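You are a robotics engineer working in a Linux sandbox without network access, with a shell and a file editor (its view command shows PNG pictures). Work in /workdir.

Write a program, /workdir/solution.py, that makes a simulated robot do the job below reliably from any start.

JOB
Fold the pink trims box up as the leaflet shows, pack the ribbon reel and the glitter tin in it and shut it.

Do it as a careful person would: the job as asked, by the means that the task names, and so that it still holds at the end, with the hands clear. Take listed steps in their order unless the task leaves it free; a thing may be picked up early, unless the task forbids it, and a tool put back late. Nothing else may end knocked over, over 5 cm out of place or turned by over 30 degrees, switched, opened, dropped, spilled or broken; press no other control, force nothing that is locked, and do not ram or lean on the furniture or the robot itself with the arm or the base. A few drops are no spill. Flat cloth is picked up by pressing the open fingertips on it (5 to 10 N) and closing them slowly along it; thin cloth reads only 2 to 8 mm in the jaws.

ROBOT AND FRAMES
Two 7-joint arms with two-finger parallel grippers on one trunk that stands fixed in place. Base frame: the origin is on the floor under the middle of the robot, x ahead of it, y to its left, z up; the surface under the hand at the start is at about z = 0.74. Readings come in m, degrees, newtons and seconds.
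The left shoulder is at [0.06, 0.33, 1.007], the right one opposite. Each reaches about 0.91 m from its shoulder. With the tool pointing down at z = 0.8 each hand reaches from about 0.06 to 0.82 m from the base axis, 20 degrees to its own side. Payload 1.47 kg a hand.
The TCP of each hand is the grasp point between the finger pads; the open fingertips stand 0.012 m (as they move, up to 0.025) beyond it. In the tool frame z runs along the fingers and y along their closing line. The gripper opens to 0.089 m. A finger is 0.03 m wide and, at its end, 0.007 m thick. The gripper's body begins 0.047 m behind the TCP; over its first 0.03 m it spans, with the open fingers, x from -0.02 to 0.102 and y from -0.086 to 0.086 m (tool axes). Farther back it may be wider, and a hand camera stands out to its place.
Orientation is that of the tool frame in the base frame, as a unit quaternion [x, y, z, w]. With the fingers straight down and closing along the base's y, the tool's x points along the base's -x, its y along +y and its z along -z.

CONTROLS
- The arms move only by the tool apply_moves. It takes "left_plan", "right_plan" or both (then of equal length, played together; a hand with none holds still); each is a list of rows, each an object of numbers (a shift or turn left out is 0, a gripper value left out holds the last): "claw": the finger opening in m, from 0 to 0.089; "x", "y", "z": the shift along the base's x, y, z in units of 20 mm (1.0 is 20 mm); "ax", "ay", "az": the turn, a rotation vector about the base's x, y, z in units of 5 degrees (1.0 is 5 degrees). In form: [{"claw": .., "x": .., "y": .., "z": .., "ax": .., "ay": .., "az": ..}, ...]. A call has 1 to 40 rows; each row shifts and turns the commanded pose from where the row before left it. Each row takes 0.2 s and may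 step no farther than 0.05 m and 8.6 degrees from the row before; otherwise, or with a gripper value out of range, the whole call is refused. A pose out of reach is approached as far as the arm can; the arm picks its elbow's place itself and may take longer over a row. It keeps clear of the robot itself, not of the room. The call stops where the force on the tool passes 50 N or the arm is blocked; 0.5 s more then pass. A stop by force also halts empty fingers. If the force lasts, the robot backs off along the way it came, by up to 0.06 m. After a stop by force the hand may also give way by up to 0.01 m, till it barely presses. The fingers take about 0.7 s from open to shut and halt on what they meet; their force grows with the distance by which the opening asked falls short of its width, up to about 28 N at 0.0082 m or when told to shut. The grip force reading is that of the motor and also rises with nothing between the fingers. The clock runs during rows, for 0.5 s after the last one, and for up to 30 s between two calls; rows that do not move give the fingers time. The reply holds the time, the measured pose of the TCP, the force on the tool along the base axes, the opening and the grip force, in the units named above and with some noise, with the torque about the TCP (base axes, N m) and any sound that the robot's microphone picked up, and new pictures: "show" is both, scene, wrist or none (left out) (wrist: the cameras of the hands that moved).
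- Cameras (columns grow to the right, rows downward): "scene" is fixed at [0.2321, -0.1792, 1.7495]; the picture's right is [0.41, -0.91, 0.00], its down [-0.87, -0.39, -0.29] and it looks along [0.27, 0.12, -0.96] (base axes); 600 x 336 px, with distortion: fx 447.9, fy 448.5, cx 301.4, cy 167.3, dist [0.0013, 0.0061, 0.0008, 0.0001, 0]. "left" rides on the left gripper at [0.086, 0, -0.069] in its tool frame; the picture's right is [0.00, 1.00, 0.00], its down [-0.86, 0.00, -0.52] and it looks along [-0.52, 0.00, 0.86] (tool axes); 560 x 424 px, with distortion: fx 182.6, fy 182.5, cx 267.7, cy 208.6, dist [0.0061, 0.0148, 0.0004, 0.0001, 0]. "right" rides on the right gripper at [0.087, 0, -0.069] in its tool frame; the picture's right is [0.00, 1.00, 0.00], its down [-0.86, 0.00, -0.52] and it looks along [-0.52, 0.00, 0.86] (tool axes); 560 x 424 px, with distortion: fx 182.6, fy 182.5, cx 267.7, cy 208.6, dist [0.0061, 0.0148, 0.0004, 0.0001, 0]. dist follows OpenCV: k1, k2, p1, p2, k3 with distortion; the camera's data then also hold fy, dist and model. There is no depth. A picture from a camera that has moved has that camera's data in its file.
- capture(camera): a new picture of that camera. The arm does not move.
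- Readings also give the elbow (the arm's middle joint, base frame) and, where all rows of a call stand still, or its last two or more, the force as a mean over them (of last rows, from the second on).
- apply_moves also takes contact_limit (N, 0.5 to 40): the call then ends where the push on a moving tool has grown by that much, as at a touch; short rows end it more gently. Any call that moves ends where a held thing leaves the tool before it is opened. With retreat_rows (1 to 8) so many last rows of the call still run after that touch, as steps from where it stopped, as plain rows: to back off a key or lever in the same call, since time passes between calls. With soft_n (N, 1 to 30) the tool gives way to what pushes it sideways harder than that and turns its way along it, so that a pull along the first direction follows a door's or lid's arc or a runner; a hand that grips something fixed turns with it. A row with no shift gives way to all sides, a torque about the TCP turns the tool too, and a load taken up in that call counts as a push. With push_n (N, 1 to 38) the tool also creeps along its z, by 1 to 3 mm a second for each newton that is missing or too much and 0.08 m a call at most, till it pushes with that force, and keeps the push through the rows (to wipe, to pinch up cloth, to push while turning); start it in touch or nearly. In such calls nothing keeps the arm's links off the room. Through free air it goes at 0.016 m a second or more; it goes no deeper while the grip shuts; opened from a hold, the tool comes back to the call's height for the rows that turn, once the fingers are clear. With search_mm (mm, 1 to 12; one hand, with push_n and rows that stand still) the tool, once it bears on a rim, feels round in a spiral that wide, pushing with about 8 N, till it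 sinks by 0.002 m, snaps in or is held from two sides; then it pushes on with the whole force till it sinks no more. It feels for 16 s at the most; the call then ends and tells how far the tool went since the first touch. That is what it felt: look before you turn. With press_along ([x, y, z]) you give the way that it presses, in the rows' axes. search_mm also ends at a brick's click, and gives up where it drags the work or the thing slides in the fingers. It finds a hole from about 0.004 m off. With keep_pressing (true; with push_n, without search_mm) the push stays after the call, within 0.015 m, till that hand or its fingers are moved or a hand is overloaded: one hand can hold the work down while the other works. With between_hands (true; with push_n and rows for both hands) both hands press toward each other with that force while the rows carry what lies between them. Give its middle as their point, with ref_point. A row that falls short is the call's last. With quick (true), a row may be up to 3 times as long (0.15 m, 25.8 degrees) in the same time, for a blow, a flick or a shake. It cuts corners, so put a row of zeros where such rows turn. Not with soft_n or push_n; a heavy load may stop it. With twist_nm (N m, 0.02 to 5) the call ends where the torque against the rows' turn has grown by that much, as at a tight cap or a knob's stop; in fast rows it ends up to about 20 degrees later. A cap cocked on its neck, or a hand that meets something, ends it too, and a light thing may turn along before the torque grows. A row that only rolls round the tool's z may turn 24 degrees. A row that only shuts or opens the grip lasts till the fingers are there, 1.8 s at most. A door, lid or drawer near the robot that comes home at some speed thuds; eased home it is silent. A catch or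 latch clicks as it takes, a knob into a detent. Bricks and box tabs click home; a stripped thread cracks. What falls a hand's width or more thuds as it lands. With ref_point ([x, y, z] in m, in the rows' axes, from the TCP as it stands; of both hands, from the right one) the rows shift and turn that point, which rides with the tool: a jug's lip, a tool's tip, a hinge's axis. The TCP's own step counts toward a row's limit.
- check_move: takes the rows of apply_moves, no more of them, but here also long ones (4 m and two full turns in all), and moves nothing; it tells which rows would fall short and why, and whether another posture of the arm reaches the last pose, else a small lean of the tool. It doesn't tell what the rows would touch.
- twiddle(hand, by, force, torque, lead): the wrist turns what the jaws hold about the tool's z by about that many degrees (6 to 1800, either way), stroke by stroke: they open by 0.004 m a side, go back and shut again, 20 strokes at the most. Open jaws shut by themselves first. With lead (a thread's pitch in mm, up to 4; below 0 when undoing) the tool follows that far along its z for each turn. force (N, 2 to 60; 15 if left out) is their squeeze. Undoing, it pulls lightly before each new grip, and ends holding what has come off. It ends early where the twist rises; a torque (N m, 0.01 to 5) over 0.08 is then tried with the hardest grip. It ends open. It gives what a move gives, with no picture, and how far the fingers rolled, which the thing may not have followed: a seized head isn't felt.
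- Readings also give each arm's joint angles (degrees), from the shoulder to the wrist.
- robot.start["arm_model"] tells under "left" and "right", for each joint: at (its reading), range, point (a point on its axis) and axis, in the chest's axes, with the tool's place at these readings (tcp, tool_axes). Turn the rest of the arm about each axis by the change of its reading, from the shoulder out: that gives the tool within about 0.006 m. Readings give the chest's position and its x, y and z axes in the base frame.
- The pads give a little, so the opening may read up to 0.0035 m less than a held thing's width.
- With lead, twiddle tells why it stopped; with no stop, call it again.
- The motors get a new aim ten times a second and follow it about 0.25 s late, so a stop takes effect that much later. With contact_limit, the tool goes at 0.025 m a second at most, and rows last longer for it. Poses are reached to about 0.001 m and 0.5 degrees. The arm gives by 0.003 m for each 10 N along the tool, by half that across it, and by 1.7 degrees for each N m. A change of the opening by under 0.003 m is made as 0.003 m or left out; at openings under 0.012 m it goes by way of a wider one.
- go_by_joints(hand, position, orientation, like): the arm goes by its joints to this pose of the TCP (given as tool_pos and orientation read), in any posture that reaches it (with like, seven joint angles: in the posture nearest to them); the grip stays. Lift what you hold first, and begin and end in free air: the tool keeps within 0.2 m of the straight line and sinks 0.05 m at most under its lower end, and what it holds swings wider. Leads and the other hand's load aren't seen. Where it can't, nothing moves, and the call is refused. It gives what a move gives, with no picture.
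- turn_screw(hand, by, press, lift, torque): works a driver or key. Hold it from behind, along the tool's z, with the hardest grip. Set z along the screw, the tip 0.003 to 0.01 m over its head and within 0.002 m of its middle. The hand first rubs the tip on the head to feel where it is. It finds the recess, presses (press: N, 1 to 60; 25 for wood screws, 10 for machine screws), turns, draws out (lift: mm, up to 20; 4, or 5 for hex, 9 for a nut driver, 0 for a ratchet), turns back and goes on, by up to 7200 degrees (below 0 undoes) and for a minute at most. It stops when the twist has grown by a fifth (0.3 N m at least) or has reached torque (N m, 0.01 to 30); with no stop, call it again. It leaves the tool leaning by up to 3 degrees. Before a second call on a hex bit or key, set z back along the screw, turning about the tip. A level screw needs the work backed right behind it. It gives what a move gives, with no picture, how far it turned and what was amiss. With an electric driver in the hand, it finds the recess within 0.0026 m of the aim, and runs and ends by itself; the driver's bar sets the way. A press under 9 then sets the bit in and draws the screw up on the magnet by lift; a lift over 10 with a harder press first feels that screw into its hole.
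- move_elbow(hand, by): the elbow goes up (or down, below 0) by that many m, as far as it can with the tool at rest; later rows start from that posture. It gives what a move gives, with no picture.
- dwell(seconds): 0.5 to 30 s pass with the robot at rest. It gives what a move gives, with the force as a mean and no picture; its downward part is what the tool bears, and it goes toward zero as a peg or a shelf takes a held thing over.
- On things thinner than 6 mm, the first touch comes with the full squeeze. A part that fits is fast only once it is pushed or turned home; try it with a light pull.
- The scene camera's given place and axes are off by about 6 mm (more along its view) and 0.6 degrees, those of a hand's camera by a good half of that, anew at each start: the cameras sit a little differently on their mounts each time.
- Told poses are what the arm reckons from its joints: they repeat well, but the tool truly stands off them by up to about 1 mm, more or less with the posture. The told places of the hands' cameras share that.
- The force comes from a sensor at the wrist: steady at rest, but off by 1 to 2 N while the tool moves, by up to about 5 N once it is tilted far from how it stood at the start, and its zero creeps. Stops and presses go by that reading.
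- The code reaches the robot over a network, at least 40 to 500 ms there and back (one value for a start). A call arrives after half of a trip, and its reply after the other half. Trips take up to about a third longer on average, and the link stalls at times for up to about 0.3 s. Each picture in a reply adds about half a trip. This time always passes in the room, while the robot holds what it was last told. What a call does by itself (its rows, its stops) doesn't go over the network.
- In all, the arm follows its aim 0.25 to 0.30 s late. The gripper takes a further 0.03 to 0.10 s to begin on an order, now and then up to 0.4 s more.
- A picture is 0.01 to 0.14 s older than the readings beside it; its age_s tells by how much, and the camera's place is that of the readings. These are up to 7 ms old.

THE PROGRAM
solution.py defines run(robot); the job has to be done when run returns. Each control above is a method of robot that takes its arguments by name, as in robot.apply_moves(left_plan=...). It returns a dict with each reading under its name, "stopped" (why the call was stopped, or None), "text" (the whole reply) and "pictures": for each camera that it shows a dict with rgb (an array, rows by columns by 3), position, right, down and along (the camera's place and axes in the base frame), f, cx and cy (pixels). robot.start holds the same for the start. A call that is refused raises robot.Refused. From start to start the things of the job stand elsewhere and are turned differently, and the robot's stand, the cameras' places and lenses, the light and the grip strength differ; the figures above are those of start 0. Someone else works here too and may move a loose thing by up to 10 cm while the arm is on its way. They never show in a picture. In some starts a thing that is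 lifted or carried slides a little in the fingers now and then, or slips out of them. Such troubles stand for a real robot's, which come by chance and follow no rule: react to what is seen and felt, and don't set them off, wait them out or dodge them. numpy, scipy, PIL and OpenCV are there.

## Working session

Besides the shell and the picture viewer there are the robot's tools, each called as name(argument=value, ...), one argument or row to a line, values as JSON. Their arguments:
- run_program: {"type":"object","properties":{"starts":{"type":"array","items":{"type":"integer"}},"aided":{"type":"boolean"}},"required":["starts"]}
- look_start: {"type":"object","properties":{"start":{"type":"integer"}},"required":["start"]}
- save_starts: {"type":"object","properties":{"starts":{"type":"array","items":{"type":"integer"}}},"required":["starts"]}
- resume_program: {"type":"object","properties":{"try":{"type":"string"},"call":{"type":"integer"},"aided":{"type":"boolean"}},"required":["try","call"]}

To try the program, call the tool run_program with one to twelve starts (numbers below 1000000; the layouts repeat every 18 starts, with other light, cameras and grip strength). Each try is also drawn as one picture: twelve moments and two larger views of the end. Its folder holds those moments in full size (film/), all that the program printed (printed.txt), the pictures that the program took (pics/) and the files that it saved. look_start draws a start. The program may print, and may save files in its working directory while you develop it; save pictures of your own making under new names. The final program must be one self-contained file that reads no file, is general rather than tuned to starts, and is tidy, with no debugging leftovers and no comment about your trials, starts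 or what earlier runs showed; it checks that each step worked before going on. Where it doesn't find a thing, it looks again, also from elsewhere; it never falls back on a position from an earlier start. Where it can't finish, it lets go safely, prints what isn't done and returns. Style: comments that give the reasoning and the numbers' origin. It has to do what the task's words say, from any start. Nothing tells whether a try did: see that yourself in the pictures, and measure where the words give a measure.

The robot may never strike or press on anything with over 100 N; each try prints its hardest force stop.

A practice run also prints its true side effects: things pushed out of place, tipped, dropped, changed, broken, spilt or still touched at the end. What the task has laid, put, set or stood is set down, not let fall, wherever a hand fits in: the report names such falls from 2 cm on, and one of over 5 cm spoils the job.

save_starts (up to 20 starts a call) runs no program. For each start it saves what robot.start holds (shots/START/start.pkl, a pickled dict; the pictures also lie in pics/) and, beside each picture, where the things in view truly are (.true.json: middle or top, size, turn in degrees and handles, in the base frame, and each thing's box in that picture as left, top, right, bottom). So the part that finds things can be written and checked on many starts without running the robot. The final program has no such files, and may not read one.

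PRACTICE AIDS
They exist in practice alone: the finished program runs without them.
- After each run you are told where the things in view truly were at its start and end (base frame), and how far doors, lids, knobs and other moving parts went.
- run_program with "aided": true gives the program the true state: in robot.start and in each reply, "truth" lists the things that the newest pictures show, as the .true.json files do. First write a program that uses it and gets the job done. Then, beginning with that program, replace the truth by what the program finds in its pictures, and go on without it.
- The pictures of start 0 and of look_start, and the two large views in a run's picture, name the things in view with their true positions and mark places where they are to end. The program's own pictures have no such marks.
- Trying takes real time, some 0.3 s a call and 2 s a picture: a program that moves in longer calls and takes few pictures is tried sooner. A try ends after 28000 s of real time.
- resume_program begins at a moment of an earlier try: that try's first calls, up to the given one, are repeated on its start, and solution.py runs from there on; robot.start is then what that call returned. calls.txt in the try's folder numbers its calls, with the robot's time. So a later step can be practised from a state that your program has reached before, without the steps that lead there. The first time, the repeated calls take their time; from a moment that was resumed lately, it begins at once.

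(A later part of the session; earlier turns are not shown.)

```bash
cd /workdir; cat src/a_geom.py src/b_arm.py src/c_rig.py
```

```text
import re
from collections import namedtuple
from functools import partial
from itertools import product

import cv2
import numpy as np
from scipy.spatial.transform import Rotation

# Lengths are in mm and angles in degrees; metres appear only where the robot is addressed.
# Two frames are used, both with z = 0 on the table: the room (the robot's base axes) and
# the box (origin in the middle of its base, U along the front wall, V toward the lid).
U, V, Z = np.eye(3)
TABLE = 740.0
HANDS = ("left", "right")
OPEN = 89.0


class Miss(Exception):
    """An attempt that went wrong and can be made again."""


class GiveUp(Exception):
    """A step that cannot be completed; the text says which."""


def other(hand):
    return HANDS[hand == "left"]


def unit(vector):
    return np.asarray(vector, float) / np.linalg.norm(vector)


def sin(degrees):
    return np.sin(np.radians(degrees))


def cos(degrees):
    return np.cos(np.radians(degrees))


def wrap(degrees):
    return (degrees + 180) % 360 - 180


def heading(degrees):
    return np.array([cos(degrees), sin(degrees), 0.0])


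def turn(axis, degrees):
    return Rotation.from_rotvec(unit(axis) * degrees, degrees=True).as_matrix()


def lean(toward, degrees):
    """The rotation that tips an upright hand's wrist toward a level direction."""
    return turn(np.cross(Z, toward), degrees)


def upright(camera):
    """Tool axes with the fingers straight down and the camera on the given side."""
    return np.column_stack([camera, np.cross(-Z, camera), -Z])


def tip_reach(width):
    """How far the fingertips stand beyond the TCP: they swing on a 55 mm crank."""
    return -29.9 + 55 * np.sqrt(1 - ((width - 18) / 110) ** 2)


# A pose of a hand: TCP, tool axes, opening, and the least number of rows to take to it.
Way = namedtuple("Way", "p R width rows", defaults=[1])


def tips_at(point, R, width, rows=1, offset=(0, 0)):
    """The pose that puts the middle between the fingertips (plus a tool x, y offset) at a point."""
    return Way(np.asarray(point, float) - R @ [*offset, tip_reach(width)], R, width, rows)


def pad_at(point, R, width, side, rows=1, corner=np.zeros(3)):
    """The pose that puts the end of the pad of the finger on `side` at a point: the middle
    of that 30 mm edge, or its corner in the direction `corner`."""
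    offset = 15 * np.sign(R[:, 0] @ corner), width / 2 * np.sign(R[:, 1] @ side)
    return tips_at(point, R, width, rows, offset)


def raised(way, by):
    return way._replace(p=way.p + by * Z, rows=1)


class Place(namedtuple("Place", "x y yaw")):
    """Where a thing lies on the table."""

    @property
    def R(self):
        c, s = cos(self.yaw), sin(self.yaw)
        return np.array([[c, -s, 0], [s, c, 0], [0, 0, 1]])

    def to_room(self, points):
        return np.asarray(points, float) @ self.R.T + [self.x, self.y, 0]

    def from_room(self, points):
        return (np.asarray(points, float) - [self.x, self.y, 0]) @ self.R

    def carry(self, way):
        return way._replace(p=self.to_room(way.p), R=self.R @ way.R)


# ---------------------------------------------------------------------------------------
# The blank, as measured on its pictures. The card is 3 mm thick and folds about its middle.

CARD = 3.0
SIDE_HINGE, SIDE_EDGE = 91.5, 145.0
EAR_HINGE = 68.0
WALL_HINGE, WALL_HEIGHT = 71.5, 53.3
FRONT_EDGE = 183.0
WING_HINGE, WING_EDGE = 87.0, 132.6
FLAP_HINGE, FLAP_EDGE = 257.8, 303.0

# A panel hangs on its parent by a crease through `hinge`; `out` points away from the crease.
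Panel = namedtuple("Panel", "parent hinge out outline")


def mirrored(half):
    return half + [(-u, v) for u, v in half[::-1]]


def make_panels():
    panels = {
        "base": Panel(None, (0, 0), V, mirrored([(91.5, -71.5), (91.5, 71.5)])),
        "front wall": Panel("base", (0, -71.5), -V, mirrored([(93, -124.3), (93, -71.5)])),
        "wall top": Panel("front wall", (0, -124.3), -V, mirrored([(93, -131.5), (93, -124.3)])),
        "inner wall": Panel("wall top", (0, -131.5), -V, mirrored(
            [(35, -183.3), (35, -186.4), (66, -186.4), (66, -183.3), (86.5, -183.3), (89.4, -131.5)])),
        "back wall": Panel("base", (0, 71.5), V, mirrored([(92, 71.5), (92, 124.8)])),
        "lid": Panel("back wall", (0, 124.8), V, mirrored([(87, 124.8), (87, 257.8)])),
        "lid flap": Panel("lid", (0, 257.8), V, mirrored([(82.5, 257.8), (71.2, 303)])),
    }
    ear = [(94.5, 68), (143.3, 68), (143.3, 108.5), (133.5, 129.1), (94.5, 129.1)]
    wing = [(87, 130), (109.5, 143), (123.5, 161), (132.6, 181), (132.6, 234.5), (87, 252)]
    for s, name in ((1, "right"), (-1, "left")):
        panels[name + " side"] = Panel("base", (s * 91.5, 0), s * U, [
            (s * 91.5, -68), (s * 145, -68), (s * 145, 68), (s * 91.5, 68)])
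        panels[name + " lid wing"] = Panel("lid", (s * 87, 0), s * U, [(s * u, v) for u, v in wing])
        for e, end in ((1, "back"), (-1, "front")):
            panels[f"{name} {end} ear"] = Panel(
                name + " side", (0, e * 68), e * V, [(s * u, e * v) for u, v in ear])
    return panels


PANELS = make_panels()


def named(sign):
    return "right" if sign > 0 else "left"


def fold(angles):
    """For each panel, the rotation and shift that take it from the flat blank to its place."""
    frames = {}
    for name, panel in PANELS.items():
        R, shift = frames.get(panel.parent, (np.eye(3), np.zeros(3)))
        angle = angles.get(name, 0)
        if angle:
            hinge = np.array([*panel.hinge, CARD / 2])
            bend = turn(np.cross(panel.out, Z), angle)
            R, shift = R @ bend, R @ (hinge - bend @ hinge) + shift
        frames[name] = R, shift
    return frames


def along_outline(outline, spacing):
    """Points at most `spacing` apart round a closed outline."""
    corners = np.array(outline, float)
    return np.vstack([np.linspace(a, b, int(np.linalg.norm(b - a) / spacing) + 1, endpoint=False)
                      for a, b in zip(corners, np.roll(corners, -1, 0))])


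def card_points(angles, spacing=15):
    """Points on the rims of all panels, in the box frame."""
    points = []
    for name, (R, shift) in fold(angles).items():
        rim = along_outline(PANELS[name].outline, spacing)
        points.append(np.column_stack([rim, np.full(len(rim), CARD / 2)]) @ R.T + shift)
    return np.vstack(points)
from a_geom import *

# ---------------------------------------------------------------------------------------
# The arms. The robot keeps clear of itself only by stopping short, and not of the room at
# all, so postures are chosen beforehand on a model made of balls.

HAND_RADII = np.array([14, 14, 16, 16, 18, 18, 20, 20, 22, 16, 38, 42, 42, 45, 48])
ARM_RADII = np.concatenate([HAND_RADII, [55, 45, 42, 42, 50, 70, 60]])
FINGER_BALLS = 6
CAMERA_MOUNT = np.array([86.0, 0, -69])


def hand_balls(p, R, width):
    """Centres of the balls that cover a hand (fingers, knuckles, camera, bracket, body and
    wrist) for any number of poses."""
    p, R, width = np.reshape(p, (-1, 3)), np.reshape(R, (-1, 3, 3)), np.ravel(width)
    local = np.zeros((len(p), len(HAND_RADII), 3))
    local[:, :6, 1] = (width[:, None] / 2 + [2, 2, 4, 4, 8, 8]) * np.tile([1, -1], 3)
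    local[:, :6, 2] = tip_reach(width)[:, None] - [16, 16, 37, 37, 58, 58]
    local[:, 6:8, 1] = np.outer(25 + 0.46 * width, [1, -1])
    local[:, 6:8, 2] = -58
    local[:, 8:] = [CAMERA_MOUNT, (55, 0, -100), (0, 0, -80), (0, 0, -115), (0, 0, -155),
                    (0, 0, -200), (0, 0, -247)]
    return p[:, None] + local @ R.transpose(0, 2, 1)


def underside(way):
    """The height of a hand's lowest part."""
    return (hand_balls(*way[:3])[0, :, 2] - HAND_RADII).min()


class Arm:
    def __init__(self, start, hand):
        model = start["arm_model"][hand]
        axes = np.array(start["chest axes"])
        origin = np.array(start["chest position"]) * 1000 - TABLE * Z
        self.zero = np.array(model["at"], float)
        self.limits = np.array(model["range"], float)
        self.points = np.array(model["point"]) * 1000 @ axes + origin
        self.axes = np.array([unit(axis) for axis in model["axis"]]) @ axes
        self.tcp = np.array(model["tcp"]) * 1000 @ axes + origin
        self.tool = Rotation.from_matrix((np.array(model["tool_axes"]) @ axes).T).as_matrix()
        self.skew = np.array([np.cross(np.eye(3), axis) for axis in self.axes])
        # The two arms are alike but count their odd joints in opposite senses.
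        self.sense = np.sign(self.axes[0, 2])

    def forward(self, joints):
        """TCP, tool axes, joint points and joint axes for rows of joint angles."""
        change = np.reshape(joints, (-1, 7)) - self.zero
        R, shift = np.tile(np.eye(3), (len(change), 1, 1)), np.zeros((len(change), 3))
        points, axes = np.zeros((2, len(change), 7, 3))
        for i, skew in enumerate(self.skew):
            points[:, i], axes[:, i] = R @ self.points[i] + shift, R @ self.axes[i]
            angle = change[:, i, None, None]
            R = R @ (np.eye(3) + sin(angle) * skew + (1 - cos(angle)) * (skew @ skew))
            shift = points[:, i] - R @ self.points[i]
        return R @ self.tcp + shift, R @ self.tool, points, axes

    def solve(self, p, R, swivel):
        """Joint angles for poses, with the elbow swung `swivel` degrees out of the upright
        plane, and the ease of each posture: the degrees it has to spare (below 0: not reached)."""
        p, R = np.reshape(p, (-1, 3)), np.reshape(R, (-1, 3, 3))
        out = p - 200 * R[:, :, 2] - self.points[0]
        joints = np.tile([0.0, 20, 0, 100, 0, 60, 0], (len(p), 1))
        joints[:, 2] = swivel
        joints[:, 0] = self.sense * np.degrees(np.arctan2(out[:, 1], out[:, 0])) - joints[:, 2]
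        free = [0, 1, 3, 4, 5]
        for _ in range(22):
            tcp, tool, points, axes = self.forward(joints)
            miss = np.hstack([p - tcp, 300 * (R[:, :, 2] - tool[:, :, 2])])
            slope = np.concatenate([np.cross(axes, tcp[:, None] - points),
                                    300 * np.cross(axes, tool[:, None, :, 2])], 2)[:, free]
            step = np.linalg.solve(slope @ slope.transpose(0, 2, 1) + 100 * np.eye(5),
                                   slope @ miss[..., None])[..., 0]
            joints[:, free] += np.degrees(step / np.maximum(1, np.abs(step).max(1) / 0.4)[:, None])
        # The last joint only rolls the tool, so it follows from the rest.
        _, tool, _, axes = self.forward(joints)
        have, want = tool[:, :, 0], R[:, :, 0]
        joints[:, 6] += np.degrees(np.arctan2((np.cross(have, want) * axes[:, 6]).sum(1),
                                              (have * want).sum(1)))
        joints = wrap(joints)
        spare = np.minimum(joints - self.limits[:, 0], self.limits[:, 1] - joints).min(1)
        # The elbow is straight at 23 degrees. The wrist is straight at 0, where the arm's own
        # solver swings it about unforeseeably.
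        ease = np.minimum.reduce([spare + 10, joints[:, 3] - 25, 1.5 * (joints[:, 5] - 5)])
        return joints, np.where((np.abs(miss).max(1) < 1.5) & (spare > 0), ease, -100.0)

    def balls(self, joints, width):
        tcp, tool, points, axes = self.forward(joints)
        wrist, elbow = points[:, 5], points[:, 3]
        side, back = -self.sense * axes[:, 5], -self.sense * axes[:, 4]
        links = [wrist, wrist + 70 * side, wrist + 75 * side + 80 * back,
                 wrist + 40 * side + 160 * back, wrist + 240 * back, elbow, (elbow + points[:, 1]) / 2]
        return np.concatenate([hand_balls(tcp, tool, np.broadcast_to(width, len(tcp))),
                               np.stack(links, 1)], 1)


def gaps(balls, radii, points, sizes=0):
    """For each set of balls, the least gap to any of the given points (or balls of `sizes`)."""
    points = np.reshape(points, (-1, 3))
    flat = balls.reshape(-1, 3)
    squares = (flat ** 2).sum(1)[:, None] + (points ** 2).sum(1) - 2 * flat @ points.T
    nearest = (np.sqrt(np.maximum(squares, 0)) - sizes).min(1, initial=1000)
    return (nearest.reshape(balls.shape[:2]) - radii).min(1)
from b_sight import *

# ---------------------------------------------------------------------------------------
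# Moving the hands.

ROW_KEYS = ("x", "y", "z", "ax", "ay", "az")
SHIFT_UNIT, TURN_UNIT = 20.0, 5.0


class Rig:
    """The robot in room coordinates, with a record of the poses last asked of it."""

    def __init__(self, robot):
        self.robot = robot
        self.reading = robot.start
        self.arms = {hand: Arm(robot.start, hand) for hand in HANDS}
        self.aim = {hand: self.pose(hand) for hand in HANDS}
        self.cameras = {}
        self.clicks = 0

    def pose(self, hand):
        p = np.array(self.reading[hand + "_tool_pos"]) * 1000 - TABLE * Z
        R = Rotation.from_quat(self.reading[hand + "_orientation"]).as_matrix()
        return Way(p, R, float(np.clip(self.reading[hand + "_width"] * 1000, 0, OPEN)))

    def force(self, hand):
        return np.array(self.reading[hand + "_wrist_force"])

    def joints(self, hand):
        return np.array(self.reading[hand + "_joint angles"])

    def note(self, reading):
        self.reading = reading
        self.clicks += sum(line.count("click") for line in reading["text"].splitlines() if "heard" in line)

    def view(self, name, picture=None):
        picture = picture or self.robot.capture(camera=name)["pictures"][name]
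        if name not in self.cameras:
            self.cameras[name] = Camera(name, picture)
        balls = [np.column_stack([self.arms[hand].balls(self.joints(hand), self.pose(hand).width)[0], ARM_RADII])
                 for hand in HANDS]
        return View(self.cameras[name], picture, np.vstack(balls))

    def rows(self, hand, ways, step, swing):
        """Rows through the poses, each with the number of the pose it leads to. The robot keeps
        two decimals, so the rows are rounded here and what is lost is carried on to the next."""
        p, R, width = self.aim[hand][:3]
        rows = []
        for number, way in enumerate(ways):
            p0, R0 = p, R
            spin = Rotation.from_matrix(way.R @ R0.T).as_rotvec(degrees=True)
            count = int(max(way.rows, np.ceil(np.linalg.norm(way.p - p0) / step),
                            np.ceil(np.linalg.norm(spin) / swing)))
            for part in np.arange(1, count + 1) / count:
                goal = Rotation.from_rotvec(spin * part, degrees=True) * Rotation.from_matrix(R0 @ R.T)
                shift = np.round((p0 + (way.p - p0) * part - p) / SHIFT_UNIT, 2)
                twist = np.round(goal.as_rotvec(degrees=True) / TURN_UNIT, 2)
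                p = p + shift * SHIFT_UNIT
                R = Rotation.from_rotvec(twist * TURN_UNIT, degrees=True).as_matrix() @ R
                row = dict(zip(ROW_KEYS, map(float, [*shift, *twist])))
                if abs(way.width - width) > 0.6:
                    row["claw"] = round(float(np.clip(way.width, 0, OPEN)) / 1000, 4)
                rows.append((row, number))
            width = way.width
        return rows, Way(p, R, width)

    def move(self, hand, ways, step=35, swing=8, holding=False, **options):
        """Take a hand through poses. Tells whether a touch that was asked for ended the move;
        any other stop is a Miss."""
        for _ in range(6):
            rows, end = self.rows(hand, ways, step, swing)
            for first in range(0, len(rows), 40):
                plan = [row for row, _ in rows[first:first + 40]]
                self.note(self.robot.apply_moves(**{hand + "_plan": plan}, **options))
                LOG(self, hand, end, options)  #DEV
                text = self.reading["text"]
                if self.reading["stopped"] or "out of reach" in text:
                    break
            else:
                # A hand that presses finds its own depth.
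                self.aim[hand] = self.pose(hand)._replace(width=end.width) if "push_n" in options else end
                return False
            self.aim[hand] = self.pose(hand)
            if "as much as was asked" in text:
                self.aim[hand] = self.aim[hand]._replace(width=end.width)
                return True
            # Card that pries at empty fingers passes for a held thing that is lost again.
            row = re.search(r"stopped in row (\d+)", text)
            if holding or "left the tool" not in text or not row:
                break
            ways = ways[rows[min(first + int(row[1]), len(rows)) - 1][1]:]
        raise Miss(f"the {hand} hand was stopped: {self.reading['stopped'] or 'out of reach'}")

    def shift(self, hand, by, width=None, rows=1, **options):
        aim = self.aim[hand]
        return self.move(hand, [Way(aim.p + by, aim.R, aim.width if width is None else width, rows)], **options)

    def jump(self, hand, way, joints):
        """Go to a pose by the joints, in the given posture."""
        try:
            self.note(self.robot.go_by_joints(
                hand=hand, position=[float(v) for v in (way.p + TABLE * Z) / 1000],
                orientation=[float(v) for v in Rotation.from_matrix(way.R).as_quat()],
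                like=[float(v) for v in joints]))
        except self.robot.Refused as refusal:
            raise Miss(f"the {hand} arm found no way: {refusal}") from None
        LOG(self, hand, way, {'like': joints})  #DEV
        if self.reading["stopped"]:
            self.aim[hand] = self.pose(hand)
            raise Miss(f"the {hand} arm was stopped: {self.reading['stopped']}")
        self.aim[hand] = way._replace(width=self.aim[hand].width)

    def wait(self, seconds):
        for part in np.diff(np.append(np.arange(0, seconds, 30), seconds)):
            self.note(self.robot.dwell(seconds=float(part)))

#DEV
class Dev:
    n=0; job=None; loud=False; tag=''; truth={}; new={}; file=None
np.set_printoptions(precision=1,suppress=True,linewidth=200)
def SAY(*a):
    if Dev.file is None: Dev.file=open('dev.txt','w',buffering=1)
    print('#%d'%Dev.n,*a,file=Dev.file)
def ANGLES(T=None):
    T=Dev.new if T is None else T
    ab=lambda n:''.join(w[0] for w in n.split()).upper() if ' ' in n else n
    b=T.get('')
    return ' '.join('%s=%.0f'%(ab(n),q['now']) for n,q in sorted(T.items()) if abs(q.get('now',0))>0.9)+(' tilt%d'%b['tilt'] if b and b.get('tilt') else '')
def LOG(rig,hand,end,options):
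    r=rig.reading
    ex=[l for l in r['text'].split('\n') if not l.startswith(('time','left_','right_','chest','left joints allow','right joints allow','stops so far'))]
    w=rig.pose(hand); B=Dev.job.box if Dev.job and Dev.job.box else Place(0,0,0)
    o='  %s tip%s e%s F%s w%.0f'%(hand[0],B.from_room(w.p+w.R[:,2]*tip_reach(w.width)),(w.p-end.p)@B.R,rig.force(hand)@B.R,w.width)
    if 'like' in options:
        d=np.abs(options['like']-rig.joints(hand)).max()
        o='  %s jump %s'%(hand[0],rig.joints(hand).round().astype(int))+(' LIKE %s'%np.round(options['like']).astype(int) if d>25 else '')
    if 'show' in options: o+=' '+ANGLES()
    if ex: o+=' :: '+' '.join(ex).replace('the force on the tool changed by as much as was asked; the commanded pose now lies on the row\'s line, as far along as the tool got','TOUCH')[:200]
    SAY(o)
```

```bash
cd /workdir; cat src/b_sight.py src/devlog.py
```

```text
from b_arm import *

# ---------------------------------------------------------------------------------------
# Pictures. Colours are taken as logarithms relative to the grey table, which rids them of
# the camera's cast and of shadows: "red" is log(R/G), "blue" is log(B/G), "light" is log G.

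PINK_RED = 0.29  # the card's red


def ramp(values, zero, one):
    return np.clip((values - zero) / (one - zero), 0, 1)


class Camera:
    """What stays the same in all pictures of a camera: its lens, its colour cast, and how it
    sits on its mount (a shift in mm and a turn in degrees, both in its own axes)."""

    def __init__(self, name, picture):
        self.mount = np.zeros(6)
        self.doubt = np.repeat([7.0, 0.6] if name == "scene" else [3.5, 0.35], 3)
        self.focal = np.array([picture["f"], picture.get("fy", picture["f"])])
        self.centre = np.array([picture["cx"], picture["cy"]])
        self.size = np.array(picture["rgb"].shape[1::-1])
        lens = np.array([[self.focal[0], 0, self.centre[0]], [0, self.focal[1], self.centre[1]], [0, 0, 1]])
        self.maps = cv2.initUndistortRectifyMap(lens, np.array(picture.get("dist", np.zeros(5)), float),
                                                None, lens, tuple(self.size.tolist()), cv2.CV_32FC1)
        self.grey = None


class View:
    def __init__(self, camera, picture, balls):
        self.camera = camera
        self.told = (np.array(picture["position"]) * 1000 - TABLE * Z,
                     Rotation.from_matrix(np.column_stack(
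                         [picture[axis] for axis in ("right", "down", "along")])).as_matrix())
        rgb = cv2.remap(np.asarray(picture["rgb"], np.float32), *camera.maps, cv2.INTER_LINEAR,
                        borderMode=cv2.BORDER_REPLICATE)
        logs = np.log(cv2.GaussianBlur(rgb, (0, 0), 0.7) + 4)
        colour = np.dstack([logs[..., 0] - logs[..., 1], logs[..., 2] - logs[..., 1], logs[..., 1]])

        # On every fourth pixel: is the robot in the way, and is the working area behind it?
        pixels = np.dstack(np.meshgrid(*(np.arange(1.5, size, 4) for size in camera.size)))
        eye, rays = self.eye(), self.rays(pixels)
        apart = np.linalg.norm(balls[:, :3] - eye, axis=1)
        balls, apart = (values[apart > balls[:, 3] + 25] for values in (balls, apart))
        free = (rays @ (balls[:, :3] - eye).T < np.sqrt(apart ** 2 - (balls[:, 3] + 5) ** 2)).all(-1)
        self.free = cv2.resize(free.astype(np.uint8), tuple(camera.size.tolist()),
                               interpolation=cv2.INTER_NEAREST) > 0
        self.free &= (np.abs(np.dstack(camera.maps) - camera.size / 2 + 0.5) < camera.size / 2 - 2).all(-1)
        self.free[[0, -1]] = self.free[:, [0, -1]] = False
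        spots = eye - rays * (eye[2] / np.minimum(rays[..., 2:], -1e-3))
        ahead = free & (np.abs(spots[..., :2] - [520, -100]) < [250, 480]).all(-1)
        samples = colour[2::4, 2::4][ahead]
        if camera.grey is None:
            camera.grey = commonest_grey(samples)
        self.red, self.blue, self.light = (colour - camera.grey).transpose(2, 0, 1)
        lit = ramp(self.light, -2.0, -1.5)  # the colour of black things is only noise
        self.pink = (lit * ramp(self.red - 0.8 * np.abs(self.blue - 0.02), 0, PINK_RED - 0.02)).astype(np.float32)

    def eye(self):
        return self.told[0] + self.told[1] @ self.camera.mount[:3]

    def axes(self):
        return self.told[1] @ Rotation.from_rotvec(self.camera.mount[3:], degrees=True).as_matrix()

    def project(self, points):
        """Pixels of points; those behind the camera land far outside the picture."""
        local = (points - self.eye()) @ self.axes()
        pixels = local[..., :2] / np.maximum(local[..., 2:], 1) * self.camera.focal + self.camera.centre
        return np.where(local[..., 2:] > 10, pixels, -1e4)

    def rays(self, pixels):
        flat = (pixels - self.camera.centre) / self.camera.focal
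        rays = np.concatenate([flat, np.ones_like(flat[..., :1])], -1) @ self.axes().T
        return rays / np.linalg.norm(rays, axis=-1, keepdims=True)

    def read(self, image, pixels):
        """The image at the nearest pixels; the border stands for all that lies outside."""
        at = np.clip(pixels + 0.5, 0, self.camera.size - 1).astype(int)
        return image[at[..., 1], at[..., 0]]


def commonest_grey(colours):
    """The table's colour: the commonest one, with a handicap on red so that the card never wins."""
    colours = colours[colours[:, 2] > np.log(50)]
    counts, *edges = np.histogram2d(colours[:, 0], colours[:, 1], 80, [(-0.4, 0.4)] * 2)
    counts = cv2.GaussianBlur(counts, (0, 0), 1.5) * np.exp(-edges[0][1:, None] / 0.15)
    peak = [edge[i] + 0.005 for edge, i in zip(edges, np.unravel_index(counts.argmax(), counts.shape))]
    return np.median(colours[(np.abs(colours[:, :2] - peak) < 0.03).all(1)], 0)


# ---------------------------------------------------------------------------------------
# Finding things: a thing is where points on it have its colour and points round it do not.

def hunt(views, colour, inside, outside, xs, ys, yaws):
    """The best place on a grid, refined by halving the steps, and its score (-1 to 1)."""
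    points = np.vstack([inside, outside])
    weights = np.concatenate([np.full(len(part), sign * 0.5 / len(part))
                              for part, sign in ((inside, 1), (outside, -1))])
    images = [np.where(view.free, 2 * colour(view) - 1, 0).astype(np.float32) for view in views]

    def scores(places):
        result = []
        for part in np.array_split(places, len(places) // 2000 + 1):
            c, s = cos(part[:, 2:]), sin(part[:, 2:])
            spots = np.dstack([part[:, :1] + c * points[:, 0] - s * points[:, 1],
                               part[:, 1:2] + s * points[:, 0] + c * points[:, 1],
                               np.tile(points[:, 2], (len(part), 1))])
            total, seen = 0, 0
            for view, image in zip(views, images):
                pixels = view.project(spots)
                total = total + view.read(image, pixels) @ weights
                seen = seen + view.read(view.free, pixels) @ np.abs(weights)
            # Views that show nothing of a place neither count for it nor against it.
            result.append(total / np.maximum(seen, 0.8))
        return np.concatenate(result)

    places = np.array(list(product(xs, ys, yaws)), float)
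    step = np.array([axis[1] - axis[0] if len(axis) > 1 else 0 for axis in (xs, ys, yaws)], float)
    around = np.array(list(product((0, -1, 1), repeat=3)))
    for _ in range(5):
        step /= 2
        best = places[np.argsort(-scores(places))[:24]]
        places = np.unique((best[:, None] + around * step).reshape(-1, 3), axis=0)
    final = scores(places)
    return Place(*places[final >= final.max() - 0.005].mean(0)), final.max()


def rectangle(half_x, half_y, spacing, z=0.0):
    rim = along_outline([(-half_x, -half_y), (half_x, -half_y), (half_x, half_y), (-half_x, half_y)], spacing)
    return np.column_stack([rim, np.full(len(rim), z)])


def ring(radius, z, count=16):
    return np.array([radius * heading(angle) + z * Z for angle in np.arange(count) * 360 / count])


def panel_chart():
    """The flat blank at one pixel a mm, each panel drawn with its number."""
    chart = np.zeros((640, 320), np.uint8)
    for number, panel in enumerate(PANELS.values(), 1):
        cv2.fillPoly(chart, [np.round((np.array(panel.outline) + [160, 320]) * 16).astype(np.int32)],
                     number, shift=4)
    return chart


CHART = panel_chart()


def chart_at(points):
    at = np.clip(points[..., :2] + [160.5, 320.5], 0, [319, 639]).astype(int)
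    return CHART[at[..., 1], at[..., 0]]


def covered(view, pixels, place, angles):
    """Which of the pixels are pink, if the box lies and is folded so: those where the nearest
    card shows its face, for its cut edges are not pink."""
    eye, rays = place.from_room(view.eye()), view.rays(pixels) @ place.R
    pink, nearest = np.zeros(pixels.shape[:-1], bool), np.full(pixels.shape[:-1], np.inf)
    groups = {}
    for number, (R, shift) in enumerate(fold(angles).values(), 1):
        groups.setdefault(id(R), (R, shift, []))[2].append(number)
    for R, shift, numbers in groups.values():
        origin, directions = (eye - shift) @ R, rays @ R
        face = CARD * (origin[2] > CARD / 2)
        for depth in np.linspace(0, CARD, 4):
            way = (depth - origin[2]) / (directions[..., 2] + 1e-9)
            hit = (way > 0) & (way < nearest) & np.isin(chart_at(origin + way[..., None] * directions), numbers)
            pink[hit], nearest[hit] = depth == face, way[hit]
    return pink


def find_box(views, angles):
    """The box's rough place, wherever it may lie."""
    grid = np.array([(u, v, CARD) for u in range(-132, 133, 24) for v in range(-175, 300, 26)], float)
    frames = [None, *fold(angles).values()]
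    inside = np.array([frames[number][0] @ point + frames[number][1]
                       for point, number in zip(grid, chart_at(grid)) if number])
    around = np.array([(u, v, 0) for u in range(-180, 181, 15) for v in range(-215, 340, 15)], float)
    rim = card_points(angles)
    gap = gaps(around[:, None], 0, np.vstack([rim, inside]) * [1, 1, 0], 0)
    outside = around[(gap > 20) & (gap < 35)]
    return hunt(views, lambda view: view.pink, inside[::2], outside[::2],
                np.arange(200, 860, 30), np.arange(-550, 400, 30), np.arange(0, 360, 12))


LEAFLET_RISE, LEAFLET_HALF = np.array([193.0, 0, 265]), 210.0
BOARD_HALF, BOARD_TOP = (45.0, 90.0), 6.0
Item = namedtuple("Item", "width height colour")
ITEMS = {
    "ribbon reel": Item(52.0, 18.0, lambda view: ramp(view.blue, 0.06, 0.2)),
    "glitter tin": Item(48.0, 17.0, lambda view: np.maximum(ramp(view.blue, -0.28, -0.42),
                                                            ramp(view.light, 0.25, 0.4))),
}


def find_leaflet(views):
    """The middle of the leaflet's foot; its x points away from the robot. The paper is lighter
    and yellower than the table. Pink, which is both on it and before it, counts for neither."""
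    def paper(view):
        return 0.5 * view.pink + (1 - view.pink) * ramp(view.light - 2.5 * view.blue, 0.15, 0.45)

    def border(margin):
        edge = LEAFLET_HALF + margin
        foot = [(-margin, y, 0) if margin > 0 else -margin * unit(LEAFLET_RISE) + y * V
                for y in np.linspace(-edge, edge, 14)]
        return np.array(foot + [t * LEAFLET_RISE + y * V for t in np.linspace(0.1, 0.6, 6) for y in (-edge, edge)])

    return hunt(views, paper, np.vstack([border(-8), border(-25)]), np.vstack([border(8), border(25)]),
                np.arange(480, 1000, 18), np.arange(-520, 400, 24), np.arange(-28, 29, 7))


def find_board(views):
    """The wooden board on which the reel and the tin lie."""
    x, y = BOARD_HALF
    return hunt(views, lambda view: ramp(np.abs(view.blue), 0.06, 0.18),
                np.vstack([rectangle(x - m, y - m, 30, BOARD_TOP) for m in (5, 16)]),
                np.vstack([rectangle(x + m, y + m, 40) for m in (7, 18)]),
                np.arange(200, 860, 16), np.arange(-600, 560, 16), np.arange(0, 180, 18))


def find_item(views, item, floor, near=(520, -20), span=(340, 580)):
    """The middle of the reel or the tin, if it lies at the height `floor`."""
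    radius, top = item.width / 2, floor + item.height
    inside = np.vstack([ring(radius - 3, top), ring(radius - 9, top, 8), ring(8, top, 4)])
    outside = np.vstack([ring(radius + 7, top - 4), ring(radius + 14, top - 4)])
    return hunt(views, item.colour, inside, outside,
                *(np.arange(middle - half, middle + half, 8) for middle, half in zip(near, span)), [0])


# ---------------------------------------------------------------------------------------
# Measuring the box: its model's outline is fitted to the edges between pink and not pink.

def rim_points(spacing=7):
    """Points along the panels' rims: panel, place on the flat blank, and way along the rim."""
    numbers, points, ways = [], [], []
    for number, panel in enumerate(PANELS.values()):
        corners = np.column_stack([panel.outline, np.zeros(len(panel.outline))])
        sense = np.sign(np.cross(corners, np.roll(corners, -1, 0))[:, 2].sum())
        for a, b in zip(corners, np.roll(corners, -1, 0)):
            count = int(np.linalg.norm(b - a) / spacing)
            for part in (np.arange(count) + 0.5) / max(count, 1):
                numbers.append(number)
                points.append(a + (b - a) * part)
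                ways.append(sense * unit(b - a))
    return np.array(numbers), np.array(points), np.array(ways)


RIM_PANELS, RIM_POINTS, RIM_WAYS = rim_points()


def folded(points, panels, place, angles):
    """Points of the flat blank, each on the panel with the given index, in the room."""
    R, shift = map(np.array, zip(*fold(angles).values()))
    return place.to_room(np.einsum("nij,...nj->...ni", R[panels], points) + shift[panels])


def outline_edges(view, place, angles, reach):
    """The rim points that should lie on the outline, and how far from each, within `reach`
    pixels along the normal, the outline really is (NaN where there is none)."""
    probes = RIM_POINTS + np.array([0 * RIM_WAYS, CARD * Z + 0 * RIM_WAYS, RIM_WAYS, np.cross(Z, RIM_WAYS)])
    probes = folded(probes, RIM_PANELS, place, angles)
    lower, upper, ahead, inward = view.project(probes)
    normals = (ahead - lower)[:, ::-1] * [1, -1]
    normals /= np.linalg.norm(normals, axis=1, keepdims=True) + 1e-9
    normals *= np.where(((inward - lower) * normals).sum(1) > 0, -1, 1)[:, None]
    top = ((probes[1] - probes[0]) * (view.eye() - probes[0])).sum(1) > 0  # which face is seen
    pixels = np.where(top[:, None], upper, lower)

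    def across(distances, chosen):
        return pixels[chosen, None] + np.array(distances)[:, None] * normals[chosen, None]

    chosen = np.flatnonzero(view.read(view.free, across([-reach - 2, 0, reach + 2], slice(None))).all(1))
    chosen = chosen[(covered(view, across([-4, -2, 2, 4], chosen), place, angles) == [1, 1, 0, 0]).all(1)]
    misses = np.zeros(0)
    if len(chosen):
        distances = np.arange(-reach - 3, reach + 3.1, 0.5)
        profiles = cv2.remap(view.pink, across(distances, chosen).astype(np.float32), None, cv2.INTER_LINEAR)
        windows = np.lib.stride_tricks.sliding_window_view(profiles, 13, axis=1)
        drops = windows[..., :4].mean(-1) - windows[..., -4:].mean(-1)
        rows, best = np.arange(len(chosen)), (drops + 0.2 * (windows[..., 4] - windows[..., 8])).argmax(1)
        # The area under the profile tells where the step lies, to a fraction of a pixel.
        window, drop = windows[rows, best], drops[rows, best]
        share = (window[:, 2:-2].mean(1) - window[:, -4:].mean(1)) / np.maximum(drop, 0.1)
        misses = np.where(drop > 0.45, distances[best + 6] + 4.5 * (share - 0.5), np.nan)
    points = RIM_POINTS[chosen] + np.outer(top[chosen], CARD * Z)
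    return points, RIM_PANELS[chosen], normals[chosen], misses


def fit_box(views, place, angles, cameras=(), reaches=(9, 6, 4, 3, 3)):
    """Refine the box's place, the angles of its raised panels and the mounts of `cameras`.
    Also tells what share of the expected outline was found."""
    names = [name for name, angle in angles.items() if angle]
    start = np.concatenate([place, [angles[name] for name in names], *[0 * c.mount for c in cameras]])
    doubt = np.concatenate([[20, 20, 8], np.full(len(names), 5.0), *[c.doubt for c in cameras]])
    values = np.concatenate([start[:3 + len(names)], *[camera.mount for camera in cameras]])

    def unpack(values):
        for camera, mount in zip(cameras, values[3 + len(names):].reshape(-1, 6)):
            camera.mount = mount
        return Place(*values[:3]), dict(zip(names, values[3:]))

    for reach in reaches:
        edges = [outline_edges(view, *unpack(values), reach) for view in views]
        misses = np.concatenate([edge[3] for edge in edges])

        def positions(values):
            state = unpack(values)
            return np.concatenate([(view.project(folded(points, panels, *state)) * normals).sum(1)
                                   for view, (points, panels, normals, _) in zip(views, edges)])

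        found, now = np.isfinite(misses), positions(values)
        slopes = np.column_stack([(positions(values + 0.01 * nudge) - now)[found] / 0.01
                                  for nudge in np.eye(len(values))])
        step = np.zeros(len(values))
        for _ in range(6):
            # Neighbouring edge points err alike, so each counts as good to 1.5 pixels only.
            weights = 1 / 1.5 ** 2 / (1 + ((misses[found] - slopes @ step) / (0.25 * reach)) ** 2)
            step = np.linalg.solve(slopes.T * weights @ slopes + np.diag(doubt ** -2),
                                   slopes.T * weights @ misses[found] + (start - values) / doubt ** 2)
        values = values + step
    FITLOG(locals())
    return *unpack(values), ((np.abs(misses[found] - slopes @ step) < 1.5).sum() + 3) / (len(misses) + 4)


def likeliest(views, place, angles, states):
    """Of several ways in which some panels may stand, the one whose silhouette matches best.
    The first is the one expected, and wins where the pictures cannot tell."""
    scores = np.zeros(len(states))
    names = [name for name, frames in zip(PANELS, zip(*(fold({**angles, **state}).values() for state in states)))
             if any(not np.allclose(R, frames[0][0]) for R, _ in frames)]
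    moving = np.isin(RIM_PANELS, [list(PANELS).index(name) for name in names])
    swept = np.vstack([folded(RIM_POINTS[moving], RIM_PANELS[moving], place, {**angles, **state}) for state in states])
    for view in views:
        corners = np.clip(view.project(swept), 0, view.camera.size)
        pixels = np.array(list(product(*map(np.arange, corners.min(0), corners.max(0), (2, 2))))).reshape(-1, 2)
        evidence = view.read(view.free, pixels) * (2 * view.read(view.pink, pixels) - 1)
        scores += [evidence @ covered(view, pixels, place, {**angles, **state}) for state in states]
    STATELOG(states, scores)  #DEV
    scores[0] += 5
    return states[scores.argmax()]

#DEV
LAST={}
def FITLOG(l): LAST.update(l)
def STATELOG(states,scores): LAST['states']=states; LAST['scores']=scores.copy()
import time,pickle,json,os
from e_moves import *
PIV={'':(0,0),'left side':(-91.5,0),'right side':(91.5,0),'back wall':(0,71.5),'front wall':(0,-71.5),'inside':(0,2),'lid':(0,124.8),'lid flap':(0,257.8),'wall top':(0,-124.3),'inner wall':(0,-131.5)}
def tplace(T):
    A=[];B=[]
    for n,p in PIV.items():
        if n in T:
            q=T[n]; c=q.get('pivot') or q.get('centre') or q.get('top')
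            if abs(p[1])>100 and c[2]>0.743: continue
            A.append(p); B.append(np.array(c[:2])*1000)
    if len(A)<3:
        q=T.get(''); return q and Place(q['centre'][0]*1000,q['centre'][1]*1000,q['yaw'])
    A=np.array(A)@[1,1j]; B=np.array(B)@[1,1j]
    th=np.angle(((B-B.mean())*(A-A.mean()).conj()).sum()); o=B.mean()-np.exp(1j*th)*A.mean()
    return Place(o.real,o.imag,np.degrees(th))
def tdict(*ts): return {q['name'].replace('pink trims box','').strip():q for t in ts for q in (t or [])}
T0=time.time()
def SEEN(job,what,box,fitted,share,views):
    T=tdict(*[getattr(v,'truth',None) for v in views]); B=tplace(T)
    ab=lambda n:''.join(w[0] for w in n.split()).upper() if ' ' in n else n
    o='%s %.0f %.0f %.1f share %.2f/%d'%(what,*box,share,len(LAST['misses']))
    if B: o+=' err%s %.1f'%(B.from_room([box.x,box.y,0])[:2],wrap(box.yaw-B.yaw))
    if what!='glance': o+=' | '+' '.join('%s=%s/%s'%(ab(n),'%.0f'%fitted[n] if n in fitted else '-','%.0f'%T[n]['now'] if n in T and 'now' in T[n] else '?') for n in PANELS if n in fitted or abs(T.get(n,{}).get('now',0))>1.5)
    if what=='survey' and job.outcomes:
        i=np.argsort(-LAST['scores'])[:3]; o+=' | best '+' '.join('%s:%.0f'%('/'.join('%d'%a for a in LAST['states'][k].values()),LAST['scores'][k]-LAST['scores'][0]) for k in i)
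    SAY(o)
    if Dev.keep: keep(job,what,views)
def PLANNED(job,plan):
    work,hold,spare=plan
    if not work: return SAY('plan none')
    d=work.option.detail
    o='plan %s %s score %.0f spare %.0f'%(work.hand,('hinge%s along%s cam%s'%(d.hinge[:2],d.along[:2],d.camera[:2]) if isinstance(d,Edge) else ''),job.planner.score,spare)
    if hold: w=hold.option.ways[-1]; o+=' hold %s z%s x%s'%(hold.option.detail.point,(w.R[:,2]*100).round(),(w.R[:,0]*100).round())
    SAY(o)
def FOUND(what,place,score,views):
    T=tdict(*[getattr(v,'truth',None) for v in views]); q=[q for n,q in T.items() if n and (what.replace(' in box','') in n)]
    o='found %s %s %.2f'%(what,np.array(place),score)
    if q and what not in('box','leaflet'): q=q[0]; o+=' err %s true z %.0f tilt %s'%(np.array(place[:2])-np.array(q['centre'][:2])*1000,q['centre'][2]*1000-740,q.get('tilt'))
    SAY(o)
    if Dev.keep and what.split()[0] in('ribbon','glitter'): keep(Dev.job,what.replace(' ','_'),views)
def END(job):
    SAY('===== end real %.0f sim %.0f'%(time.time()-T0,job.rig.reading['time']))
def keep(job,what,views):
    os.makedirs('seen',exist_ok=True)
    pickle.dump(dict(what=what,box=job.box and tuple(job.box),angles=dict(job.angles),outcomes=job.outcomes,pinching=job.pinching,views=[v.raw for v in views],cams={n:(c.mount,c.grey) for n,c in job.rig.cameras.items()}),open('seen/%03d_%s.pkl'%(Dev.n,what),'wb'))
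Dev.step=None; Dev.resume=None
Dev.first=lambda steps:[w for w,_,_ in steps].index(Dev.step) if Dev.step else 0
def STEP(job,what):
    SAY('=====',what,job.attempt,'real %.0f sim %.0f'%(time.time()-T0,job.rig.reading['time']))
    save(job,what)
    if Dev.stop and Dev.stop in what or job.attempt>=Dev.tries: raise GiveUp('dev stop')
def save(job,what):
    os.makedirs('state',exist_ok=True)
    st={k:v for k,v in vars(job).items() if k not in('rig','planner','room','views')}
    pickle.dump(dict(step=what,job=st,room=vars(job.room),out=job.planner.out,aim=job.rig.aim,clicks=job.rig.clicks,cams={n:(c.mount,c.grey) for n,c in job.rig.cameras.items()},reading={k:v for k,v in job.rig.reading.items() if k not in('pictures','truth')},model=Dev.model),open('state/%03d.pkl'%Dev.n,'wb'))
Dev.tries=9; Dev.keep=True; Dev.scan=False; Dev.stop=None; Dev.model=None
class Spy:
    """counts calls, remembers truth"""
    def __init__(s,robot,state=None):
        s._r=robot; s.Refused=robot.Refused; s.start=dict(robot.start)
        if state: s.start={**state['reading'],**state['model']}
        Dev.model={k:s.start[k] for k in('arm_model','chest axes','chest position')}
    def __getattr__(s,n):
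        f=getattr(s._r,n)
        def g(**k):
            Dev.n+=1
            r=f(**k)
            if r.get('pictures'): Dev.new=tdict(r.get('truth')); Dev.last=r
            return r
        return g
_view=Rig.view
def view(self,name,picture=None):
    picture=picture or self.robot.capture(camera=name)['pictures'][name]
    if name not in self.cameras and name in getattr(Dev,'cams',{}):
        c=self.cameras[name]=Camera(name,picture); c.mount,c.grey=Dev.cams[name]
    v=_view(self,name,picture); v.truth=Dev.last.get('truth'); v.name=name
    p=dict(picture); p['png']=cv2.imencode('.png',p.pop('rgb'))[1]
    v.raw=dict(cam=name,pic=p,truth=v.truth,balls=np.vstack([np.column_stack([self.arms[h].balls(self.joints(h),self.pose(h).width)[0],ARM_RADII]) for h in HANDS]))
    return v
Rig.view=view
def make(Job,robot):
    import glob; run,call=Dev.resume or (None,0)
    st=pickle.load(open(glob.glob('/workdir/runs/%s/state/%03d.pkl'%(run,call))[0],'rb')) if run else None
    Dev.n=call; job=Dev.job=Job(Spy(robot,st))
    if st:
        vars(job).update(st['job']); vars(job.room).update(st['room']); job.planner.out=st['out']; job.rig.aim=st['aim']; job.rig.clicks=st['clicks']; Dev.cams=st['cams']; Dev.step=st['step']
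    return job
```

```bash
cd /workdir; cat src/d_plan.py; cat tmp/seen.py; ls runs | tail -8; ls runs/056_start0 runs/056_start0/state
```

```text
from c_rig import *

# ---------------------------------------------------------------------------------------
# Choosing hands and postures, and getting there.

SWIVELS = (0, -35, 35, -65, 65)
# Where each hand waits: on its own side, above everything but the leaflet.
PARKS = {"left": (300, 350, 230), "right": (240, -560, 230)}
GOOD = 35.0  # so many degrees or mm to spare are as good as any more


class Room:
    """What stands in the way: the leaflet, and upright blocks (place, half sizes, height)."""

    def __init__(self):
        self.leaflet = None
        self.table_front = 0.0  # the table is known to reach so near to the robot
        self.blocks = {"mast": (Place(-95, 0, 0), (35, 35), 1500),
                       "left pedestal": (Place(60, 330, 0), (60, 60), 250),
                       "right pedestal": (Place(60, -330, 0), (60, 60), 250)}

    def gaps(self, points):
        """How far each point is from the nearest of them."""
        gap = np.inf
        for place, half, height in self.blocks.values():
            beyond = np.abs(place.from_room(points)) - [*half, height]
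            gap = np.minimum(gap, np.linalg.norm(np.maximum(beyond, 0), axis=-1) + np.minimum(beyond.max(-1), 0))
        if self.leaflet:
            # The sheet leans back on a stand, so all behind it counts as solid.
            local = self.leaflet.from_room(points)
            before = local @ unit(np.cross(LEAFLET_RISE, V))
            gap = np.minimum(gap, np.maximum.reduce(
                [before, np.abs(local[..., 1]) - LEAFLET_HALF, local[..., 2] - LEAFLET_RISE[2]]))
        return gap


# One way of doing a thing: poses in the box frame, what the doer needs to know of it, and a
# handicap in degrees or mm to spare.
Option = namedtuple("Option", "ways detail handicap", defaults=[None, 0.0])
Choice = namedtuple("Choice", "hand option joints")
Plan = namedtuple("Plan", "work hold spare")


class Planner:
    def __init__(self, rig, room):
        self.rig, self.room = rig, room
        self.out = list(HANDS)
        self.parks = {}
        for hand in HANDS:
            way = tips_at(PARKS[hand], upright(U), OPEN)
            self.parks[hand] = way, rig.arms[hand].solve(way.p, way.R, 0)[0][0]

    def postures(self, hand, box, options, swivels):
        """All options that a hand can follow with one of the swivels, coming from its waiting
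        place: their numbers, first joint angles, what they have to spare, handicaps and balls."""
        arm = self.rig.arms[hand]
        numbers = np.tile(np.arange(len(options)), len(swivels))
        swivels = np.repeat(swivels, len(options))
        p, R, width = (np.array([[way[i] for way in option.ways] for option in options])[numbers]
                       for i in range(3))
        joints, ease = arm.solve(box.to_room(p), box.R @ R, np.repeat(swivels, width.shape[1]))
        joints, ease = joints.reshape(*width.shape, 7), ease.reshape(width.shape).min(1)
        # Neighbouring poses must not lie on the two sides of a joint's dead zone.
        fit = (ease > 0) & (np.abs(np.diff(joints, axis=1)).max((1, 2), initial=0) < 120)
        numbers, swivels, width, joints, ease = (values[fit] for values in (numbers, swivels, width, joints, ease))

        parts = np.linspace(0.3, 0.85, 4)[:, None]
        path = np.concatenate([self.parks[hand][1] * (1 - parts) + joints[:, :1] * parts, joints], 1)
        balls = arm.balls(path, np.pad(width, [(0, 0), (4, 0)], "edge").ravel())
        waiting = self.rig.arms[other(hand)].balls(self.parks[other(hand)][1], OPEN)
        room = np.minimum.reduce([(self.room.gaps(balls) - ARM_RADII).min(1),
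                                  (balls[..., 2] - ARM_RADII)[:, FINGER_BALLS:].min(1),
                                  gaps(balls, ARM_RADII, waiting, ARM_RADII)])
        # The balls are a little larger than the robot, so a gap of nothing still has some to spare.
        spare = np.minimum(np.minimum(GOOD, ease), 2 * room.reshape(path.shape[:2]).min(1) + 15)
        handicaps = np.array([option.handicap for option in options])[numbers] + 0.08 * np.abs(swivels)
        return numbers, joints[:, 0], spare, handicaps, balls.reshape(*path.shape[:2], len(ARM_RADII), 3)

    def choose(self, box, works, holds=None, pairing=None, hands=HANDS):
        """Pick a working hand and one of `works`, and for the other hand one of `holds`, so that
        both have the most to spare. `pairing(work, points)` gives a further handicap for
        holding at each of the points."""
        best, plan = -np.inf, Plan(None, None, 0)
        if holds is not None:
            # Card that juts out over the table's edge cannot be pressed on.
            holds = [hold for hold in holds if hold.detail.side
                     or box.to_room(hold.detail.point)[0] > self.room.table_front]
            if not holds:
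                return plan
        for hand in hands:
            numbers, joints, spare, handicaps, balls = self.postures(hand, box, works, SWIVELS)
            holding = None
            for i in np.argsort(handicaps - spare)[:16]:
                if spare[i] - handicaps[i] <= best or spare[i] <= 0:
                    continue
                work = Choice(hand, works[numbers[i]], joints[i])
                if holds is None:
                    best, plan = spare[i] - handicaps[i], Plan(work, None, spare[i])
                    continue
                holding = holding or self.postures(other(hand), box, holds, SWIVELS[:3])
                hold_numbers, hold_joints, hold_spare, hold_handicaps, hold_balls = holding
                apart = gaps(hold_balls[:, -1], ARM_RADII, balls[i], np.tile(ARM_RADII, len(balls[i])))
                least = np.minimum(np.minimum(hold_spare, spare[i]), 1.5 * apart)
                scores = np.where(least > 0, least - handicaps[i] - hold_handicaps, -np.inf)
                if pairing:
                    scores -= pairing(work.option.detail, np.array([hold.detail.point for hold in holds]))[hold_numbers]
                if scores.max(initial=-np.inf) > best:
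                    top = scores.argmax()
                    hold = Choice(other(hand), holds[hold_numbers[top]], hold_joints[top])
                    best, plan = scores[top], Plan(work, hold, least[top])
        self.score = best  #DEV
        return plan

    def rise(self, hand, height):
        """Lift a hand straight up until all of it is so high."""
        short = height - underside(self.rig.pose(hand))
        if short > 10:
            self.rig.shift(hand, short * Z)

    def travel(self, hand, way, joints):
        """Go by the joints; if the robot finds no way, go in two halves."""
        try:
            self.rig.jump(hand, way, joints)
        except Miss:
            if self.rig.reading["stopped"]:
                raise
            middle = (self.rig.joints(hand) + joints) / 2
            p, R, *_ = self.rig.arms[hand].forward(middle)
            self.rig.jump(hand, Way(p[0] + 40 * Z, R[0], way.width), middle)
            self.rig.jump(hand, way, joints)

    def withdraw(self, height, keep=None):
        """Send the hands back to their waiting places, the last to come going first."""
        for hand in [hand for hand in self.out[::-1] if hand != keep]:
            self.rise(hand, height)
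            self.travel(hand, *self.parks[hand])
            self.out.remove(hand)

    def enter(self, box, choice):
        """Bring a hand from its waiting place to the first pose of its option."""
        if choice is None:
            raise Miss("no posture of the arms reaches there")
        way = box.carry(choice.option.ways[0])
        if abs(way.width - self.rig.aim[choice.hand].width) > 0.6:
            self.rig.shift(choice.hand, 0, way.width)
        self.out.append(choice.hand)
        self.travel(choice.hand, way, choice.joints)
import sys; sys.path.insert(0,'/workdir/src')
from g_job import *
import b_sight,glob
from dat import mont
def load(f):
    d=pickle.load(open(f,'rb')); cams={}; VS=[]
    for v in d['views']:
        p=dict(v['pic']); p['rgb']=cv2.imdecode(p['png'],1)
        if v['cam'] not in cams:
            c=cams[v['cam']]=Camera(v['cam'],p); c.mount,c.grey=d['cams'][v['cam']]
        w=View(cams[v['cam']],p,v['balls']); w.rgb=p['rgb']; w.truth=v['truth']; w.name=v['cam']; VS.append(w)
    d['VS']=VS; d['T']=tdict(*[v.truth for v in VS]); d['B']=tplace(d['T']); d['box']=d['box'] and Place(*d['box'])
    return d
def overlay(w,box,angles,reach=3,k=2):
    im=cv2.remap(w.rgb,*w.camera.maps,cv2.INTER_LINEAR); im[~w.free]=im[~w.free]//2+np.uint8([0,0,90])
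    im=cv2.resize(im,None,fx=k,fy=k,interpolation=cv2.INTER_CUBIC)
    pts,pan,nor,mis=outline_edges(w,box,angles,reach)
    for p,n,m in zip(w.project(folded(pts,pan,box,angles)),nor,mis):
        c=(0,0,255) if np.isnan(m) else (0,200,0) if abs(m)<1.5 else (255,255,0)
        cv2.circle(im,tuple(((p+0.5)*k).astype(int).tolist()),2,c,-1)
    return im
def F(run,n): return glob.glob('/workdir/runs/%s/seen/%03d_*'%(run,n))[0]
054_start12
054_start14
054_start7
054_start8
054_start9
055_start0
055_start2
056_start0
runs/056_start0:
calls.txt
dev.txt
film
film.png
pics
printed.txt
seen
solution.py
state

runs/056_start0/state:
191.pkl
214.pkl
254.pkl
291.pkl
338.pkl
367.pkl
394.pkl
415.pkl
427.pkl
438.pkl
```

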